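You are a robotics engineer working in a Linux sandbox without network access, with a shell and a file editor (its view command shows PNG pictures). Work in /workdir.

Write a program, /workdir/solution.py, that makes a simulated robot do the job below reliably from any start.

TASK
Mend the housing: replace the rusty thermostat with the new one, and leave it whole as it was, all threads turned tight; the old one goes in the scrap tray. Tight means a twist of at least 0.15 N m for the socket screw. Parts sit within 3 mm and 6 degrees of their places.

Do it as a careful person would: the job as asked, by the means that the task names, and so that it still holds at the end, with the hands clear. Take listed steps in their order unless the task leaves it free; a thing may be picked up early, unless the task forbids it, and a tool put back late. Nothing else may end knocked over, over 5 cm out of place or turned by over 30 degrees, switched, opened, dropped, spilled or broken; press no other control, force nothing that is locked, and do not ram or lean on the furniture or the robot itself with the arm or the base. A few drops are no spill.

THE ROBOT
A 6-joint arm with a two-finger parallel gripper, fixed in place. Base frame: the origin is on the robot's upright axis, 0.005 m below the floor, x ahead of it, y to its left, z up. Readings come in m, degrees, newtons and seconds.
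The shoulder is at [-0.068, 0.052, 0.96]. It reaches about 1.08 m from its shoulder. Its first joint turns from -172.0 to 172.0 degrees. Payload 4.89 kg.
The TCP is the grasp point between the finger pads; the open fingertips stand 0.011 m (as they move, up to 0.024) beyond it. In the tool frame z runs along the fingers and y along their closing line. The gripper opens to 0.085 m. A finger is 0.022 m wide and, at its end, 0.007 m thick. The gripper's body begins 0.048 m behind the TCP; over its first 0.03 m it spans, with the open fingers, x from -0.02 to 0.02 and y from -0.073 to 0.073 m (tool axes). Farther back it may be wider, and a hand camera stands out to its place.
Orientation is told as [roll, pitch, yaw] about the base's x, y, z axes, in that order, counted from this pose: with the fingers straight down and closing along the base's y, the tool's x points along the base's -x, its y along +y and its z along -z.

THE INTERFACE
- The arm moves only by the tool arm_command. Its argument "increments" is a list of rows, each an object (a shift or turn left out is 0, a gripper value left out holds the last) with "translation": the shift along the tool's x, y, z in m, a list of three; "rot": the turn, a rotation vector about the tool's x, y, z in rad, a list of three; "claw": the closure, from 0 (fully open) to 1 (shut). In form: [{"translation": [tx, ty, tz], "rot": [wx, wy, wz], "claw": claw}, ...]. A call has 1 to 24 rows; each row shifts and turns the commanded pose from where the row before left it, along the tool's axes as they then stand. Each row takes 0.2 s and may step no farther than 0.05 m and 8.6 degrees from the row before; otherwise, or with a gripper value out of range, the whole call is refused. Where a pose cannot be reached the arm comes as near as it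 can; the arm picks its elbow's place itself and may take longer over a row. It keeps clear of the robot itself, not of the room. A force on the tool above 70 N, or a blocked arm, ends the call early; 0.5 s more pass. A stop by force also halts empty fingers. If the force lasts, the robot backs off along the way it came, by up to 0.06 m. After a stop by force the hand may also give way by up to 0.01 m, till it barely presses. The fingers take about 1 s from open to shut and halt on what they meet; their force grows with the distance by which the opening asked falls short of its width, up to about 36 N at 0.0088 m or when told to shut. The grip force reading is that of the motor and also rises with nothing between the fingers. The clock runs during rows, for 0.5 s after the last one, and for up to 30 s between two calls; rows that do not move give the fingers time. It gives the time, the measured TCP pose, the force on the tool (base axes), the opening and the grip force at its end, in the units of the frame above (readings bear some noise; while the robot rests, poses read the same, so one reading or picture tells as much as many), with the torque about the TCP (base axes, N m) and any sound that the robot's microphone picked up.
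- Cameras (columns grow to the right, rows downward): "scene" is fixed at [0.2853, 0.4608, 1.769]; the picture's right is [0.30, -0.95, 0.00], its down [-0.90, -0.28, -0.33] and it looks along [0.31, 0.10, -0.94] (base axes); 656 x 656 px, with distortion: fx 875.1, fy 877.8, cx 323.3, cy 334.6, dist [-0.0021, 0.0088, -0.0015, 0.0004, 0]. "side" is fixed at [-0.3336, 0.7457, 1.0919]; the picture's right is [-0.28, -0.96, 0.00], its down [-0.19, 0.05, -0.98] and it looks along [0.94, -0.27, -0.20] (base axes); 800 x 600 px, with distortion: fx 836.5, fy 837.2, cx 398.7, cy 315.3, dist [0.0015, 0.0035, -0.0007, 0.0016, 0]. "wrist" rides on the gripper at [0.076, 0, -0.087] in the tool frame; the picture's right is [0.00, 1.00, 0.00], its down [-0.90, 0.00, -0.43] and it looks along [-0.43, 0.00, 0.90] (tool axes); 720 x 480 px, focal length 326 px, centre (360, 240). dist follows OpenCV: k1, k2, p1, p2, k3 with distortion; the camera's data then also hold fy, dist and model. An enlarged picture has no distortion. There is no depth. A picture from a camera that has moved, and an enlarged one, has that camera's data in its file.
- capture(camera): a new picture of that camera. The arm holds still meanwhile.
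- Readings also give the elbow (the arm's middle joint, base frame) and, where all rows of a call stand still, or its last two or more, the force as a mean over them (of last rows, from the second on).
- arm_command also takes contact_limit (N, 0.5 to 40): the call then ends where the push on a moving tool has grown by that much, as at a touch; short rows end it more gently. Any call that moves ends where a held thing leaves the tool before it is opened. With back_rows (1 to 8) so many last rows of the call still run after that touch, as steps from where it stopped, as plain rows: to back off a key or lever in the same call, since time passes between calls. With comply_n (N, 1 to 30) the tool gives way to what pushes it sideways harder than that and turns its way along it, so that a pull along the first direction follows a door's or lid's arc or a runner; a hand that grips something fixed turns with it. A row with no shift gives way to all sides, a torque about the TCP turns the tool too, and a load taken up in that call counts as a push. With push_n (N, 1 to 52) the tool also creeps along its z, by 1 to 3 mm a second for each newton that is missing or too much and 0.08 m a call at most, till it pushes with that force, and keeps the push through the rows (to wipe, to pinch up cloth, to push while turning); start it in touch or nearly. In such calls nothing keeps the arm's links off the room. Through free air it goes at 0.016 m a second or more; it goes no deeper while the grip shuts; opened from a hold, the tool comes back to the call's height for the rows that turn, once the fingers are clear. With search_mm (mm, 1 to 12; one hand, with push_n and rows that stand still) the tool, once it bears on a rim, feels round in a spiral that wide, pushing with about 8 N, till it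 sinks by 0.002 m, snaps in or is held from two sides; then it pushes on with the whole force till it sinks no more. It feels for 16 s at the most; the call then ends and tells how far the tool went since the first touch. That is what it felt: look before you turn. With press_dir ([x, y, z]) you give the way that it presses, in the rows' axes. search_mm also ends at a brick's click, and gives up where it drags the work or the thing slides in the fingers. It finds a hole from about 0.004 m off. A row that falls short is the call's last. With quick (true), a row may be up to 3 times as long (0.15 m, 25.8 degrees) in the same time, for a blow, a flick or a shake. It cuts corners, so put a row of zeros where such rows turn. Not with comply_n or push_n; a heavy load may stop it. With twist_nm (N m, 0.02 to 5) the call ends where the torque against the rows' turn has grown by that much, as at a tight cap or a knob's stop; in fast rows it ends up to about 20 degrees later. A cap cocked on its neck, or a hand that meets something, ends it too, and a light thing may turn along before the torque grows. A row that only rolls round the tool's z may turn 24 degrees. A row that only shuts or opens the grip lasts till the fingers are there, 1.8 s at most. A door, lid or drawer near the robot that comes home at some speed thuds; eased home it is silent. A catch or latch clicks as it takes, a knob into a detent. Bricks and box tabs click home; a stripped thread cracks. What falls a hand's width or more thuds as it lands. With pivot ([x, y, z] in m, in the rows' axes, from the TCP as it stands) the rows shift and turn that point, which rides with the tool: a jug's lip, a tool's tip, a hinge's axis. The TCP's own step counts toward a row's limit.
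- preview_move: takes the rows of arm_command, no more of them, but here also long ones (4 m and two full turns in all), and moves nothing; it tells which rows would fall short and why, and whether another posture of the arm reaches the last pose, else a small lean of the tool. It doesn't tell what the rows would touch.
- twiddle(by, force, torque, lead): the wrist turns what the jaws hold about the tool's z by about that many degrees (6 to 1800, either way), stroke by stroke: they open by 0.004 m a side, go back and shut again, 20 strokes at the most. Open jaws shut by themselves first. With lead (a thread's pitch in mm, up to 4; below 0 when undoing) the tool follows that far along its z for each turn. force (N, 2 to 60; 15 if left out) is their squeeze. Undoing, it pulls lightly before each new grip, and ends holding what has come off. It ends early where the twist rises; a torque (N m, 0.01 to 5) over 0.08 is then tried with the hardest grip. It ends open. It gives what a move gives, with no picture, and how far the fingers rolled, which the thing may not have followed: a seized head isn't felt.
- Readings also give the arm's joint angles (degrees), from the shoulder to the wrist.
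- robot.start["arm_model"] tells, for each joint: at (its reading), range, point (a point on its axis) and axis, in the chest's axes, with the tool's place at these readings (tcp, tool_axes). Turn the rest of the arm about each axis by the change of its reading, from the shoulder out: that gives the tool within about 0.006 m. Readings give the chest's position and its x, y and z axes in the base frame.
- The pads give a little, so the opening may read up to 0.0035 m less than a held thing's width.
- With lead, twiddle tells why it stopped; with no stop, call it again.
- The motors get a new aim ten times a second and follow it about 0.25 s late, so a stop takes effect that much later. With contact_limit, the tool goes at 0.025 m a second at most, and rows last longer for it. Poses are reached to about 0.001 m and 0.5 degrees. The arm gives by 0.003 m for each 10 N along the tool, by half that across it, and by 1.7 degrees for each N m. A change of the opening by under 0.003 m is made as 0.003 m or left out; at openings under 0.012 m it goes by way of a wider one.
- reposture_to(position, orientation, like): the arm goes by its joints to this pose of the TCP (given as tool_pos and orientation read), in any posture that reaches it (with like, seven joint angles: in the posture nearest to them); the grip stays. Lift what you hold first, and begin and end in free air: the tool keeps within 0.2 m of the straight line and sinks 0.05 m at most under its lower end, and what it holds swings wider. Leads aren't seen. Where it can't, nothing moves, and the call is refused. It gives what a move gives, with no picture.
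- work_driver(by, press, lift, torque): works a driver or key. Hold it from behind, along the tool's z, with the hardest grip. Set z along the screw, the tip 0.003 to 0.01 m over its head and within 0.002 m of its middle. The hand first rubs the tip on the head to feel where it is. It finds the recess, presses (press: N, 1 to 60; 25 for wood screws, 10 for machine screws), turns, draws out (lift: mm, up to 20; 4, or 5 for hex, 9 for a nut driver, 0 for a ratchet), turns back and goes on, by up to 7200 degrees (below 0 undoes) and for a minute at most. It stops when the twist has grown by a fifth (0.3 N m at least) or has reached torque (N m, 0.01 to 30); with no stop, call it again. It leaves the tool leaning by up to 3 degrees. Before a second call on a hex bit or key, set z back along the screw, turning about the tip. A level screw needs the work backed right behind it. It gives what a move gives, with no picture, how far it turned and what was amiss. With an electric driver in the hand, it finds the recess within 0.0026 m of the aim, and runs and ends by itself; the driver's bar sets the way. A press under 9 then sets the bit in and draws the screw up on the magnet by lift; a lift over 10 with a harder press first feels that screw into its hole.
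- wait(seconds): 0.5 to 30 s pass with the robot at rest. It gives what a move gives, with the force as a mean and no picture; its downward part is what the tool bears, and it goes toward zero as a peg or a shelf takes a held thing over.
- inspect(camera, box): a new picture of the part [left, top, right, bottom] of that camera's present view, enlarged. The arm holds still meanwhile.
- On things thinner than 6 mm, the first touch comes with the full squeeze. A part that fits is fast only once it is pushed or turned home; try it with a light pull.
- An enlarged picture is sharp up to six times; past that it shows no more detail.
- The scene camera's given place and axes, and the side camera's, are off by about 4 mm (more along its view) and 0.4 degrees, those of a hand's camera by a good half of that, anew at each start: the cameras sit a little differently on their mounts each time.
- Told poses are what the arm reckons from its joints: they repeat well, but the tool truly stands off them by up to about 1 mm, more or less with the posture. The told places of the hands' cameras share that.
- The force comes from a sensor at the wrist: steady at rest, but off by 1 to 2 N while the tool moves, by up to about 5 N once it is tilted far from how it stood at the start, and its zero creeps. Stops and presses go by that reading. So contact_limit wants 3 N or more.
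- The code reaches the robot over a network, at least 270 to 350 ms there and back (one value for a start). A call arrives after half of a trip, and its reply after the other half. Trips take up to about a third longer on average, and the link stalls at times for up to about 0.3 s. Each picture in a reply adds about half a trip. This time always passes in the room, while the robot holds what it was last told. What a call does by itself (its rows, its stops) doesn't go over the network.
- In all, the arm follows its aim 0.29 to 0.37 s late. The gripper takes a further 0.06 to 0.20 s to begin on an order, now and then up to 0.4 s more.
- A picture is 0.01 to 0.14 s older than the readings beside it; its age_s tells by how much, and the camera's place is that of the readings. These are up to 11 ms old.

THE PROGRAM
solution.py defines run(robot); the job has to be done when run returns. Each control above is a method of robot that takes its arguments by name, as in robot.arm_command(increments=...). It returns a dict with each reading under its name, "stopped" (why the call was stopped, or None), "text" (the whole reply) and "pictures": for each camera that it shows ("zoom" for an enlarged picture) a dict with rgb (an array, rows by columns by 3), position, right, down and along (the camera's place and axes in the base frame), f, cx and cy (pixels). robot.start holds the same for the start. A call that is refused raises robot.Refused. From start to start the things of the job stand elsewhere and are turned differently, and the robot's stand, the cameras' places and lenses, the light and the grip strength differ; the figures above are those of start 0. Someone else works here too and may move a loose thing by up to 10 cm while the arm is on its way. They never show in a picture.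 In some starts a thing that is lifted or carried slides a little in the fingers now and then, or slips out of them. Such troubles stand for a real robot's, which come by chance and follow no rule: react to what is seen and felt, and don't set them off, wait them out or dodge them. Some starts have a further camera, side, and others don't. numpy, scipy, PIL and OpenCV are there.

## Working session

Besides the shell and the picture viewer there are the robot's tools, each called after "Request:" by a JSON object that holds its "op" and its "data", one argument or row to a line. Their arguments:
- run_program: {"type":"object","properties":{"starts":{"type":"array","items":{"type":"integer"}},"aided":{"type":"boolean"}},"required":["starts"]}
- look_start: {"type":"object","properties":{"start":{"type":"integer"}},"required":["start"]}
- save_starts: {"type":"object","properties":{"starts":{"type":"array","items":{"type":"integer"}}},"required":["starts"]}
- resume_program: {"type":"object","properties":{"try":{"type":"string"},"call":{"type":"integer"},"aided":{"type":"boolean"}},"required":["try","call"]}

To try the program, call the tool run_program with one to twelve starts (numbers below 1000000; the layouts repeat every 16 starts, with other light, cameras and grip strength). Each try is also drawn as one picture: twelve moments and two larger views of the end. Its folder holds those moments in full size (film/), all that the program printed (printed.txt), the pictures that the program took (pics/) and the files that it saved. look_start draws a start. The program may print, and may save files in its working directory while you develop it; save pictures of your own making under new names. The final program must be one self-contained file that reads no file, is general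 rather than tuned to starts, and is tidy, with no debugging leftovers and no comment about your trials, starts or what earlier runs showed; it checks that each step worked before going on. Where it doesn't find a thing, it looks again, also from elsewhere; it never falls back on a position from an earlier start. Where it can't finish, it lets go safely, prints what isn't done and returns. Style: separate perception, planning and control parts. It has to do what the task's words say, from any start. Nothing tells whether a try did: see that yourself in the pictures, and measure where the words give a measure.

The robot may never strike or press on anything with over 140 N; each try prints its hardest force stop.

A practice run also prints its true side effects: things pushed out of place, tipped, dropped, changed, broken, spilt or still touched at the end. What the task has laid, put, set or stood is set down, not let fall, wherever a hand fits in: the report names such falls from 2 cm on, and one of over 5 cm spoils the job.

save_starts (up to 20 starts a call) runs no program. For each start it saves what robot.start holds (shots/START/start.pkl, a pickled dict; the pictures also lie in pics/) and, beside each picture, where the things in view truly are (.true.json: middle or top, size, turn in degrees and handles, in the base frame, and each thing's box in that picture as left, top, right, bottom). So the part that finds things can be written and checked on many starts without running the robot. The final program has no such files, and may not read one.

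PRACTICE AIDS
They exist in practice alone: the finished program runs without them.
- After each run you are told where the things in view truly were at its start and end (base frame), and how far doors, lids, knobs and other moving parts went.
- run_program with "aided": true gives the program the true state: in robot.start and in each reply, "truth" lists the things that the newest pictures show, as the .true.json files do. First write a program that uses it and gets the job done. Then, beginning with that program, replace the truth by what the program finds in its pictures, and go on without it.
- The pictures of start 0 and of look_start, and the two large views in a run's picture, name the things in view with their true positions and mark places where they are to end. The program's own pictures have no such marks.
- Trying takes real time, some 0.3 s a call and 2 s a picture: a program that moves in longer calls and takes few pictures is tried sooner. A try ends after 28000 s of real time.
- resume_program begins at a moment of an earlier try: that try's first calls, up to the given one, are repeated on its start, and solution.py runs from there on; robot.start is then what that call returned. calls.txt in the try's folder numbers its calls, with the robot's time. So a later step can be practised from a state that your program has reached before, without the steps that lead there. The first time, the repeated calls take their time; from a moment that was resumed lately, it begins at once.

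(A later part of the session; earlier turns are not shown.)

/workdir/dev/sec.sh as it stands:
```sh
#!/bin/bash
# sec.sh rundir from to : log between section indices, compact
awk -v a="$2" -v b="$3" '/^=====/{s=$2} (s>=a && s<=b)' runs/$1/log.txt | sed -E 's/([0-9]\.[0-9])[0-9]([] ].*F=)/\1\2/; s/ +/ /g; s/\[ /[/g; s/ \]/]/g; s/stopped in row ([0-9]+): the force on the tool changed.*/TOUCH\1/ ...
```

```bash
cd /workdir && dev/sec.sh 013_start17 12 12 | cut -c1-400; dev/sec.sh 013_start18 10 10 | cut -c1-200
```

```text
===== 12 tighten
305 t=923.0 arm [4] p=[48.2 -0.6 175.52] y=142.1 tl=0.4 F=[0.12 0.16 0.2] T=[-0.03 0.03 -0.02] w=19.9 g=0.0 
306 t=925.4 arm [7] p=[219.1 14.99 175.62] y=90.1 tl=0.3 F=[0.22 -0.05 0.3] T=[-0.01 0.04 0.01] w=40.0 g=0.1 
307 t=926.5 arm [1] p=[219.2 15.21 155.72] y=90.1 tl=0.2 F=[0.13 -0.48 0.9] T=[0.04 0.03 0.01] w=40.0 g=0.0 
308 t=927.7 arm [1] p=[218.1 15.51 154.92] y=90.1 tl=0.2 F=[0.22 -0.05 0.4] T=[-0.01 0.04 0.01] w=40.0 g=0.1 
309 t=928.9 arm [1] p=[219.1 13.99 154.62] y=90.1 tl=0.4 F=[-0.11 0.34 0.5] T=[-0.06 0.01 0.01] w=40.0 g=0.0 
310 t=930.0 arm [1] p=[218.5 15.62 156.02] y=90.1 tl=0.4 F=[0.26 0.17 0.7] T=[-0.04 0.06 0.01] w=40.0 g=0.1 
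311 t=934.1 arm [15, 4.0] p=[218.6 15.42 125.42] y=90.1 tl=0.4 F=[-0.22 0.05 0.7] T=[-0.01 -0.03 0.02] w=40.0 g=0.1 
312 t=936.3 arm [3] p=[218.5 15.48 125.42] y=90.1 tl=0.4 F=[-0.14 0.12 0.84] T=[-0.02 0.01 0.01] w=18.0 g=38.5 
 * hex key [218.63 12.36 72.72] yaw 90 tilt 3 [15.72 129.72]
313 t=938.5 arm [6] p=[218.6 15.5 204.82] y=90.1 tl=0.4 F=[0.11 0.3 -0.2] T=[-0.04 0.03 0.01] w=18.0 g=38.6 
 * hex key [218.63 12.36 152.72] yaw 90 tilt 3 [95.72 208.72]
314 t=940.7 arm [6] p=[47.6 -48.81 206.12] y=90.1 tl=0.3 F=[0.23 0.45 0.2] T=[-0.06 0.05 0.] w=18.0 g=39.0 
 * hex key [47.49 -51.47 153.72] yaw 90 tilt 3 [96.72 210.72]
315 t=941.8 arm [1] p=[47.6 -48.7 205.72] y=90.1 tl=0.4 F=[0.22 0.2 -0.3] T=[-0.04 0.06 0.] w=18.0 g=38.8 
 * hex key [46.88 -52.25 152.72] yaw 90 tilt 3 [96.72 209.72]
316 t=943.1 arm [2] p=[47.6 0.68 206.22] y=90.1 tl=0.3 F=[-0.14 -0.02 -0.6] T=[0. 0. 0.01] w=18.0 g=38.9 
 * hex key [48.04 -2.27 153.72] yaw 90 tilt 3 [96.72 210.72]
317 t=944.4 arm [1] p=[47.9 0.57 191.52] y=90.1 tl=0.4 F=[-0.2 -0.1 0.4] T=[0. -0.01 0.01] w=18.0 g=38.9 
 * hex key [48.04 -2.27 138.72] yaw 90 tilt 3 [82.72 195.72]
318 t=945.5 arm [1] p=[47.9 0.57 191.32] y=90.1 tl=0.4 F=[-0.03 0.28 -0.1] T=[-0.05 0.03 0.01] w=18.0 g=38.6 
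 * hex key [48.04 -2.27 138.72] yaw 90 tilt 3 [81.72 195.72]
319 t=946.7 arm [1] p=[47.7 -0.02 190.92] y=89.6 tl=0.3 F=[0. 0. -0.4] T=[-0.02 0. 0.] w=18.0 g=38.6 
 * hex key [47.42 -3.05 138.72] yaw 90 tilt 3 [81.72 195.72]
320 t=947.9 arm [1] p=[47.6 -0.18 190.72] y=90.1 tl=0.4 F=[-0.06 -0.08 0.1] T=[0.01 0.01 0.02] w=18.0 g=38.2 
 * hex key [47.42 -3.05 137.72] yaw 90 tilt 3 [81.72 194.72]
321 t=969.2 wor [360, 10, 5, 0.5] p=[50.1 -0.6 181.42] y=18.1 tl=0.6 F=[0.85 0.6 1.9] T=[-0.13 0.05 0.02] w=18.0 g=38.9 the twist has grown
 TEXT turned: 16.0
stopped: the twist has grown
 * socket screw [-48.34 -0.22 64.72] yaw 40 tilt 0 [50.72 78.72]
 * socket screw [47.87 -0.86 64.72] yaw -8 tilt 0 [50.72 78.72]
 * hex key [46.47 -1.03 128.72] yaw 19 tilt 2 [72.72 185.72]
322 t=970.7 arm [3] p=[50.2 -0.58 181.42] y=18.1 tl=0.6 F=[0.52 0.4 0.7] T=[-0.06 -0. 0.01] w=18.0 g=39.2 
323 t=972.8 arm [5] p=[49.8 -0.63 204.92] y=18.1 tl=0.5 F=[0.07 0.58 -0.4] T=[-0.1 0.02 0.01] w=18.0 g=38.8 
 * hex key [46.47 -1.03 152.72] yaw 19 tilt 2 [95.72 208.72]
324 t=975.8 arm [10] p=[48.4 -49.93 204.82] y=90.2 tl=0.2 F=[-0.05 0.42 0.] T=[-0.09 0. 0.03] w=18.0 g=38.4 
 * hex key [47.66 -52.87 152.72] yaw 91 tilt 2 [95.72 208.72]
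325 t=978.2 arm [3] p=[-46.8 -49.89 204.62] y=90.2 tl=0.2 F=[0.2 0.1 0.] T=[-0.03 0.05 0.] w=18.0 g=38.9 
 * hex key [-46.98 -53.47 151.72] yaw 91 tilt 2 [95.72 208.72]
326 t=980.2 arm [1] p=[-47.9 -50.52 204.52] y=90.2 tl=0.1 F=[0.3 0.21 -0.11] T=[-0.09 0.05 0.01] w=18.0 g=38.9 
 * hex key [-48.38 -53.63 151.72] yaw 91 tilt 2 [95.72 208.72]
327 t=981.6 arm [2] p=[-47.8 -0.45 204.52] y=90.2 tl=0.2 F=[0.34 0.11 -0.2] T=[-0.03 0.05 0.02] w=18.0 g=38.7 
 * hex key [-48.62 -3.82 151.72] yaw 91 tilt 2 [95.72 208.72]
328 t=982.8 arm [1] p=[-47.7 -0.58 191.22] y=90.2 tl=0.2 F=[0.09 0.44 0.1] T=[-0.08 0.04 0.01] w=18.0 g=39.3 
 * hex key [-48.62 -3.82 138.72] yaw 91 tilt 2 [82.72 194.72]
329 t=983.9 arm [1] p=[-47.6 0.28 190.52] y=90.2 tl=0.2 F=[-0.05 0.42 0.3] T=[-0.08 0.01 0.04] w=18.0 g=39.0 
 * hex key [-48. -3.03 137.72] yaw 91 tilt 2 [81.72 194.72]
330 t=985.1 arm [1] p=[-48.5 0.46 190.72] y=89.7 tl=0.4 F=[0.21 0.6 0.3] T=[-0.08 0.06 0.01] w=18.0 g=39.1 
 * hex key [-49.41 -3.2 137.72] yaw 90 tilt 2 [81.72 194.72]
331 t=986.2 arm [1] p=[-47.9 0.25 190.92] y=90.2 tl=0.2 F=[0.12 0.16 -0.1] T=[-0.03 0.05 0.01] w=18.0 g=38.4 
 * hex key [-48. -3.03 138.72] yaw 91 tilt 2 [81.72 194.72]
332 t=1049.0 wor [360, 10, 5, 0.5] p=[-47.7 0.06 181.12] y=154.8 tl=1.6 F=[-0.17 0.26 1.4] T=[-0.13 0.09 0.01] w=18.0 g=38.6 the twist has grown
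 TEXT turned: 115.0
stopped: the twist has grown
 * socket screw [-48.34 -0.22 64.72] yaw 6 tilt 0 [50.72 78.72]
 * hex key [-46.15 -0.67 128.72] yaw 156 tilt 3 [72.72 185.72]
333 t=1050.6 arm [3] p=[-47.8 0.13 181.12] y=155.0 tl=1.6 F=[-0.06 0.31 0.81] T=[-0.13 0.01 0.01] w=18.0 g=39.2 
 * hex key [-46.15 -0.67 128.72] yaw 156 tilt 2 [72.72 185.72]
334 t=1052.6 arm [5] p=[-47.9 0.11 205.12] y=155.0 tl=1.6 F=[0.45 0.41 -0.2] T=[-0.05 0.09 0.02] w=18.0 g=38.4 
 * hex key [-46.15 -0.67 152.72] yaw 156 tilt 2 [95.72 209.72]
335 t=1055.4 arm [9] p=[-47.4 -50.39 205.12] y=90.5 tl=0.2 F=[0.37 0.47 0.] T=[-0.09 0.08 0.03] w=18.0 g=38.8 
 * hex key [-47.6 -54.25 152.72] yaw 91 tilt 1 [96.72 208.72]
336 t=1057.7 arm [6] p=[100.7 -49.83 205.02] y=45.5 tl=0.1 F=[-0.22 0.69 -0.3] T=[-0.11 -0.04 0.01] w=18.0 g=39.3 
 * hex key [97.48 -52.63 152.72] yaw 46 tilt 1 [97.72 208.72]
337 t=1058.9 arm [1] p=[100.7 -49.89 204.82] y=45.5 tl=0.1 F=[0.17 0.28 -0.03] T=[-0.07 0.03 0.01] w=18.0 g=38.6 
338 t=1061.0 arm [6] p=[219.8 16.63 205.42] y=0.3 tl=0.1 F=[0.54 0.21 -0.4] T=[-0.05 0.09 0.01] w=18.0 g=38.6 
 * hex key [215.32 16.24 153.72] yaw 1 tilt 1 [97.72 208.72]
339 t=1062.4 arm [2] p=[219.6 16.26 160.92] y=0.5 tl=0.1 F=[0.16 -0.12 0.] T=[0.01 0.03 0.01] w=18.0 g=39.1 
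 * hex key [215.32 16.24 108.72] yaw 1 tilt 1 [52.72 164.72]
340 t=1063.7 arm [1] p=[219.3 15.22 159.92] y=-0.1 tl=0.1 F=[0.52 0.99 0.2] T=[-0.16 0.07 0.01] w=18.0 g=39.1 
 * hex key [214.7 15.45 107.72] yaw 1 tilt 1 [52.72 163.72]
341 t=1064.8 arm [1] p=[219.3 15.22 159.62] y=-0.0 tl=0.1 F=[0.7 0.72 0.2] T=[-0.11 0.1 0.01] w=18.0 g=39.2 
 * hex key [214.7 15.45 107.72] yaw 1 tilt 1 [51.72 162.72]
342 t=1066.0 arm [1] p=[218.6 15.5 160.72] y=-0.0 tl=0.5 F=[0.87 0.46 0.] T=[-0.09 0.13 0.] w=18.0 g=38.8 
 * hex key [214.7 15.45 108.72] yaw 1 tilt 1 [52.72 164.72]
343 t=1068.7 arm [17, 4.0] p=[218.3 15.53 151.12] y=-0.0 tl=0.4 F=[0.29 0.53 0.8] T=[-0.04 0.08 0.02] w=18.0 g=38.2 TOUCH9
 * hex key [214.7 15.45 98.72] yaw 1 tilt 1 [42.72 154.72]
set_down True 26.1
===== 10 fit -1
204 t=519.8 arm [1] p=[0.6 19.5 175.2] y=90.0 tl=0.0 F=[0.13 0.63 -0.4] T=[-0.08 0.01 0.] w=85.1 g=0.1 
205 t=523.3 arm [12] p=[147.8 15.31 174.7] y=0.0 tl=0.1 F=[-0.1 0.44 -0.2] T=[-0.05 -0.02 -0.01] w=20.5 g=0.1 
206 t=525.2 arm [5] p=[147.9 15.38 60.] y=0.1 tl=0.1 F=[0.17 1.05 -0.6] T=[-0.13 0.01 0.01] w=20.5 g=0.0 
207 t=526.4 arm [1] p=[146.8 14.84 60.] y=0.1 tl=0.1 F=[0.04 1.2 -0.4] T=[-0.13 0.01 0.] w=20.5 g=0.2 
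208 t=527.5 arm [1] p=[146.9 14.9 61.2] y=0.1 tl=0.1 F=[0.49 0.67 -0.1] T=[-0.07 0.07 0.01] w=20.5 g=0.0 
209 t=528.6 arm [1] p=[146.8 14.7 60.1] y=0.1 tl=0.1 F=[0.63 0.65 -0.7] T=[-0.07 0.08 0.] w=20.5 g=0.1 
210 t=531.0 arm [7, 4.0] p=[146.6 15.07 46.] y=0.1 tl=0.1 F=[0.15 0.91 -0.4] T=[-0.11 0. 0.01] w=20.5 g=0.1 
211 t=532.9 arm [3] p=[146.6 15.07 46.2] y=-0.4 tl=0.1 F=[-0.06 0.72 -0.2] T=[-0.06 -0.04 0.] w=12.8 g=29.8 
 * socket screw [147.58 15.06 18.1] yaw -8 tilt 1 [4.1 32.1]
212 t=535.3 arm [7, 4.0] p=[147.0 14.39 66.] y=-0.4 tl=0.1 F=[-0.27 0.95 -0.7] T=[-0.11 -0.05 -0.01] w=12.8 g=29.8 
 * socket screw [146.81 14.42 38.1] yaw -8 tilt 1 [23.1 52.1]
213 t=537.1 arm [4] p=[146.7 14.35 174.6] y=-0.4 tl=0.1 F=[0.19 0.55 -0.3] T=[-0.07 0.01 -0.02] w=12.8 g=29.8 
 * socket screw [146.81 14.42 146.1] yaw -8 tilt 1 [132.1 160.1]
214 inspect {'camera': 'wrist', 'box': [315, 231, 414, 335]}
215 t=538.7 arm [1] p=[146.8 14.34 175.4] y=-0.4 tl=0.1 F=[0.06 0.31 -0.86] T=[-0.03 0.02 -0.02] w=12.8 g=29.4 
 * socket screw [146.81 14.42 147.1] yaw -9 tilt 1 [133.1 161.1]
216 t=541.0 arm [6] p=[-48.0 -0.16 174.5] y=37.8 tl=0.3 F=[0.69 0.58 0.] T=[-0.06 0.08 0.] w=12.8 g=29.8 
 * socket screw [-47.55 0.79 146.1] yaw 30 tilt 1 [132.1 160.1]
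217 t=542.6 arm [3] p=[-47.6 0.3 123.1] y=37.7 tl=0.3 F=[0.47 0.53 -0.1] T=[-0.06 0.06 0.] w=12.8 g=29.6 
 * socket screw [-47.55 0.79 95.1] yaw 30 tilt 1 [81.1 109.1]
218 t=543.7 arm [1] p=[-47.7 0.45 123.5] y=37.7 tl=0.3 F=[0.15 0.13 -0.4] T=[-0.01 0.02 0.] w=12.8 g=30.0 
219 t=544.9 arm [1] p=[-48.5 -0.04 123.6] y=38.2 tl=0.4 F=[0.23 0.19 -0.5] T=[-0. 0.04 -0.01] w=12.8 g=29.9 
 * socket screw [-48.32 0.15 95.1] yaw 30 tilt 1 [81.1 109.1]
220 t=546.0 arm [1] p=[-48.1 -1.15 123.4] y=38.2 tl=0.3 F=[0.04 0.42 -0.1] T=[-0.04 0.02 -0.01] w=12.8 g=29.8 
 * socket screw [-47.68 -0.62 95.1] yaw 30 tilt 1 [81.1 109.1]
221 t=548.4 arm [7, 4.0] p=[-47.8 0.03 114.3] y=38.2 tl=0.3 F=[0.28 0.76 -0.2] T=[-0.09 0.03 0.01] w=12.8 g=29.5 
 * socket screw [-47.55 0.79 86.1] yaw 30 tilt 1 [72.1 100.1]
222 t=552.2 arm [15, 4.0] p=[-48.3 -0.28 101.] y=38.3 tl=0.3 F=[-0.19 0.23 -0.4] T=[-0.03 -0.01 0.02] w=12.8 g=29.8 TOUCH15
 * socket screw [-48.32 0.15 72.1] yaw 28 tilt 0 [58.1 86.1]
set_down True -2.5
223 t=554.0 arm [3] p=[-48.4 -0.2 101.] y=38.3 tl=0.2 F=[-0.14 0.38 -0.41] T=[-0.02 -0.03 0.] w=20.0 g=0.0 
224 inspect {'camera': 'wrist', 'box': [315, 231, 414, 335]}
225 t=555.6 arm [1] p=[-48.1 -0.22 98.7] y=38.3 tl=0.2 F=[-0.5 0.76 -0.6] T=[-0.09 -0.08 0.] w=20.0 g=0.1 
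226 t=558.2 arm [6] p=[-48.1 -0.01 98.6] y=-38.0 tl=0.3 F=[-0.05 0.22 2.5] T=[-0.04 -0.02 0.02] w=12.8 g=17.9 
 * socket screw [-48.32 0.15 72.1] yaw -49 tilt 0 [58.1 86.1]
227 t=560.5 arm [6] p=[-48.0 -0.38 98.6] y=37.9 tl=0.4 F=[-0.04 0.36 -0.4] T=[-0.02 -0.01 -0.01] w=20.0 g=0.1 
228 t=563.1 arm [6] p=[-48.2 -0.07 98.3] y=-38.2 tl=0.5 F=[-0.68 3.47 1.2] T=[0.03 0.06 0.01] w=12.8 g=19.2 
 * socket screw [-48.32 0.15 72.1] yaw -125 tilt 0 [58.1 86.1]
229 t=565.4 arm [6] p=[-48.2 -0.35 98.8] y=38.2 tl=0.3 F=[-0.17 0.51 0.] T=[-0.04 -0.02 -0.01] w=19.6 g=0.0 
230 t=567.9 arm [6] p=[-48.2 0.07 98.4] y=-38.4 tl=0.4 F=[-0.78 3.9 2.1] T=[-0.08 0.05 -0.01] w=12.8 g=17.7 
 * socket screw [-48.32 0.15 71.1] yaw 159 tilt 0 [57.1 85.1]
231 t=570.3 arm [6] p=[-48.2 -0.43 98.4] y=38.2 tl=0.3 F=[-0.32 0.38 -0.6] T=[-0.04 -0.06 0.] w=20.0 g=0.1 
232 t=573.0 arm [6] p=[-48.1 -0.01 98.3] y=-38.2 tl=0.4 F=[-0.35 4.01 1.7] T=[-0.09 0.12 0.01] w=13.2 g=21.7 
 * socket screw [-48.32 0.15 71.1] yaw 83 tilt 0 [57.1 85.1]
233 t=575.4 arm [6] p=[-48.0 -0.38 98.8] y=38.2 tl=0.3 F=[0.42 0.74 -0.3] T=[-0.09 0.05 -0.01] w=20.0 g=0.1 
234 t=577.5 arm [6] p=[-48.4 0.16 97.2] y=-38.3 tl=0.4 F=[-0.1 0.44 2.4] T=[-0.06 -0.02 0.01] w=12.8 g=17.4 
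 * socket screw [-48.32 0.15 71.1] yaw 8 tilt 0 [57.1 85.1]
235 t=585.3 arm [24] p=[-48.2 0.21 96.2] y=-37.8 tl=0.3 F=[-0.15 0.65 -0.3] T=[-0.06 -0.05 -0.02] w=12.3 g=17.4 
 * socket screw [-48.32 0.15 70.1] yaw -143 tilt 0 [56.1 84.1]
236 t=593.2 arm [24] p=[-48.2 0.21 95.9] y=-38.3 tl=0.5 F=[-0.91 4.06 -0.4] T=[-0.03 0.03 -0.01] w=12.8 g=17.7 
 * socket screw [-48.32 0.15 70.1] yaw 64 tilt 0 [56.1 84.1]
237 t=600.9 arm [24] p=[-48.2 0.21 96.5] y=-38.3 tl=0.4 F=[-0.94 3.78 -0.7] T=[-0.04 0.05 -0.01] w=12.8 g=17.6 
 * socket screw [-48.32 0.15 69.1] yaw -87 tilt 0 [55.1 83.1]
238 t=608.4 arm [24] p=[-48.1 0.13 96.5] y=-38.1 tl=0.3 F=[0.55 -0.19 -1.1] T=[0.05 0.05 -0.02] w=12.8 g=18.9 
 * socket screw [-48.32 0.15 69.1] yaw 121 tilt 0 [55.1 83.1]
239 t=616.5 arm [24] p=[-48.3 0.22 96.2] y=-38.2 tl=0.4 F=[-1.14 4.65 -0.7] T=[-0.09 0. 0.02] w=12.8 g=22.3 
 * socket screw [-48.32 0.15 68.1] yaw -31 tilt 0 [54.1 82.1]
240 t=624.2 arm [24] p=[-48.3 0.15 96.3] y=-38.1 tl=0.6 F=[-1.04 4.21 -0.9] T=[0. 0. 0.] w=13.2 g=18.2 
 * socket screw [-48.32 0.15 68.1] yaw 176 tilt 0 [54.1 82.1]
241 t=632.2 arm [24] p=[-48.2 0.21 96.7] y=-38.2 tl=0.4 F=[-0.72 3.83 -0.4] T=[0.02 0.07 -0.01] w=13.2 g=21.3 
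 * socket screw [-48.32 0.15 67.1] yaw 24 tilt 0 [53.1 81.1]
242 t=639.8 arm [24] p=[-48.2 0.21 96.] y=-38.0 tl=0.3 F=[0.18 1.19 -0.4] T=[-0.12 -0.02 -0.02] w=13.2 g=17.8 
 * socket screw [-48.32 0.15 67.1] yaw -129 tilt 0 [53.1 81.1]
243 t=647.5 arm [24] p=[-48.2 0.21 96.3] y=-38.2 tl=0.6 F=[-1.76 3.35 -0.2] T=[0.12 -0.13 0.01] w=13.2 g=25.3 
 * socket screw [-48.32 0.15 66.1] yaw 79 tilt 0 [52.1 80.1]
244 t=655.0 arm [24] p=[-48.1 0.2 96.1] y=-38.0 tl=0.3 F=[0.23 0.97 -0.4] T=[-0.1 0.01 -0.02] w=13.2 g=18.1 
 * socket screw [-48.32 0.15 66.1] yaw -73 tilt 0 [52.1 80.1]
245 t=663.4 arm [24] p=[-48.1 0.13 95.9] y=-38.2 tl=0.4 F=[0.37 0.96 -0.4] T=[-0.12 0. -0.01] w=13.2 g=21.4 
 * socket screw [-48.32 0.15 65.1] yaw 137 tilt 0 [51.1 79.1]
246 t=672.0 arm [24] p=[-48.2 0.21 97.1] y=-38.1 tl=0.1 F=[0.51 0.95 1.9] T=[-0.05 0.05 0.] w=12.8 g=17.9 
 * socket screw [-48.32 0.15 65.1] yaw 32 tilt 0 [51.1 79.1]
247 t=680.4 arm [24] p=[-48.1 0.13 97.3] y=-37.9 tl=0.1 F=[-0.15 0.65 2.1] T=[-0.07 -0.03 0.] w=12.8 g=20.7 
248 t=688.8 arm [24] p=[-48.0 -0.16 95.6] y=-37.9 tl=0.1 F=[-0.04 0.36 -0.8] T=[-0.02 -0.1 -0.04] w=12.8 g=21.8 
 * socket screw [-48.32 0.15 65.1] yaw 31 tilt 0 [51.1 79.1]
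249 t=698.2 arm [24] p=[-47.8 -0.11 97.8] y=-38.1 tl=0.1 F=[-0.36 -0.04 2.] T=[-0.01 -0.08 -0.01] w=12.8 g=17.9 
250 t=705.7 arm [24] p=[-47.7 -0.19 97.3] y=-38.0 tl=0.2 F=[-0.1 1.22 1.4] T=[-0.11 0.01 0.] w=13.2 g=19.3 
 * socket screw [-48.32 0.15 65.1] yaw 27 tilt 0 [51.1 79.1]
251 t=713.5 arm [24] p=[-47.7 -0.26 97.5] y=-38.2 tl=0.2 F=[0.42 -0.04 2.2] T=[-0.01 0.02 0.03] w=13.2 g=19.8 
252 t=721.5 arm [24] p=[-47.4 -0.43 97.5] y=-38.2 tl=0.1 F=[-0.04 0.36 2.2] T=[-0.08 -0.04 0.02] w=13.2 g=19.9 
 * socket screw [-48.32 0.15 65.1] yaw 26 tilt 0 [51.1 79.1]
253 t=730.2 arm [24] p=[-48.1 0.06 95.5] y=-38.0 tl=0.3 F=[0.44 0.1 -0.7] T=[-0.02 0.01 0.] w=13.2 g=22.4 
254 t=740.1 arm [24] p=[-48.2 -0.1 97.5] y=-37.8 tl=0.4 F=[0.08 0.06 1.6] T=[-0.01 0.02 0.] w=13.2 g=18.5 
 * socket screw [-48.32 0.15 65.1] yaw 25 tilt 0 [51.1 79.1]
255 t=742.3 arm [3] p=[-48.2 -0.29 96.3] y=-37.8 tl=0.4 F=[-0.2 0.22 -0.09] T=[0.01 -0.04 0.01] w=20.0 g=0.1 
 * socket screw [-48.32 0.15 65.1] yaw 26 tilt 0 [51.1 79.1]
```

```bash
cd /workdir && grep -rhi -o ".\{0,80\}left the tool.\{0,200\}" runs/*/*.txt | sort | uniq -c | head -5; grep -rh -o "stopped in row [0-9]*: .*" runs/0{02,03,04,05,06,07,08}*/*.txt | sed -E 's/[0-9.]+/N/g' | sort | uniq -c | sort -rn | head -8 | cut -c1-400
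```

```text
      1 , 0.0] T [-0.1, 0.05, 0.01] w 0.0 26.9 t 273.7 stopped in row 6: the held thing left the tool; the commanded pose is now the measured one []
      1 ] T [-0.07, -0.04, -0.01] w 0.0089 0.0 t 173.4 stopped in row 3: the held thing left the tool; the commanded pose is now the measured one []
      2 stopped in row N: the held thing left the tool; the commanded pose is now the measured one []
      1 stopped in row N: the force on the tool passed its limit at N N (the readings are from after the stop); the commanded pose is now the measured one []
      1 stopped in row N: the force on the tool changed by as much as was asked; the commanded pose now lies on the row's line, as far along as the tool got []
      1 stopped in row N: the force on the tool changed by as much as was asked; the commanded pose now lies on the row's line, as far along as the tool got
```

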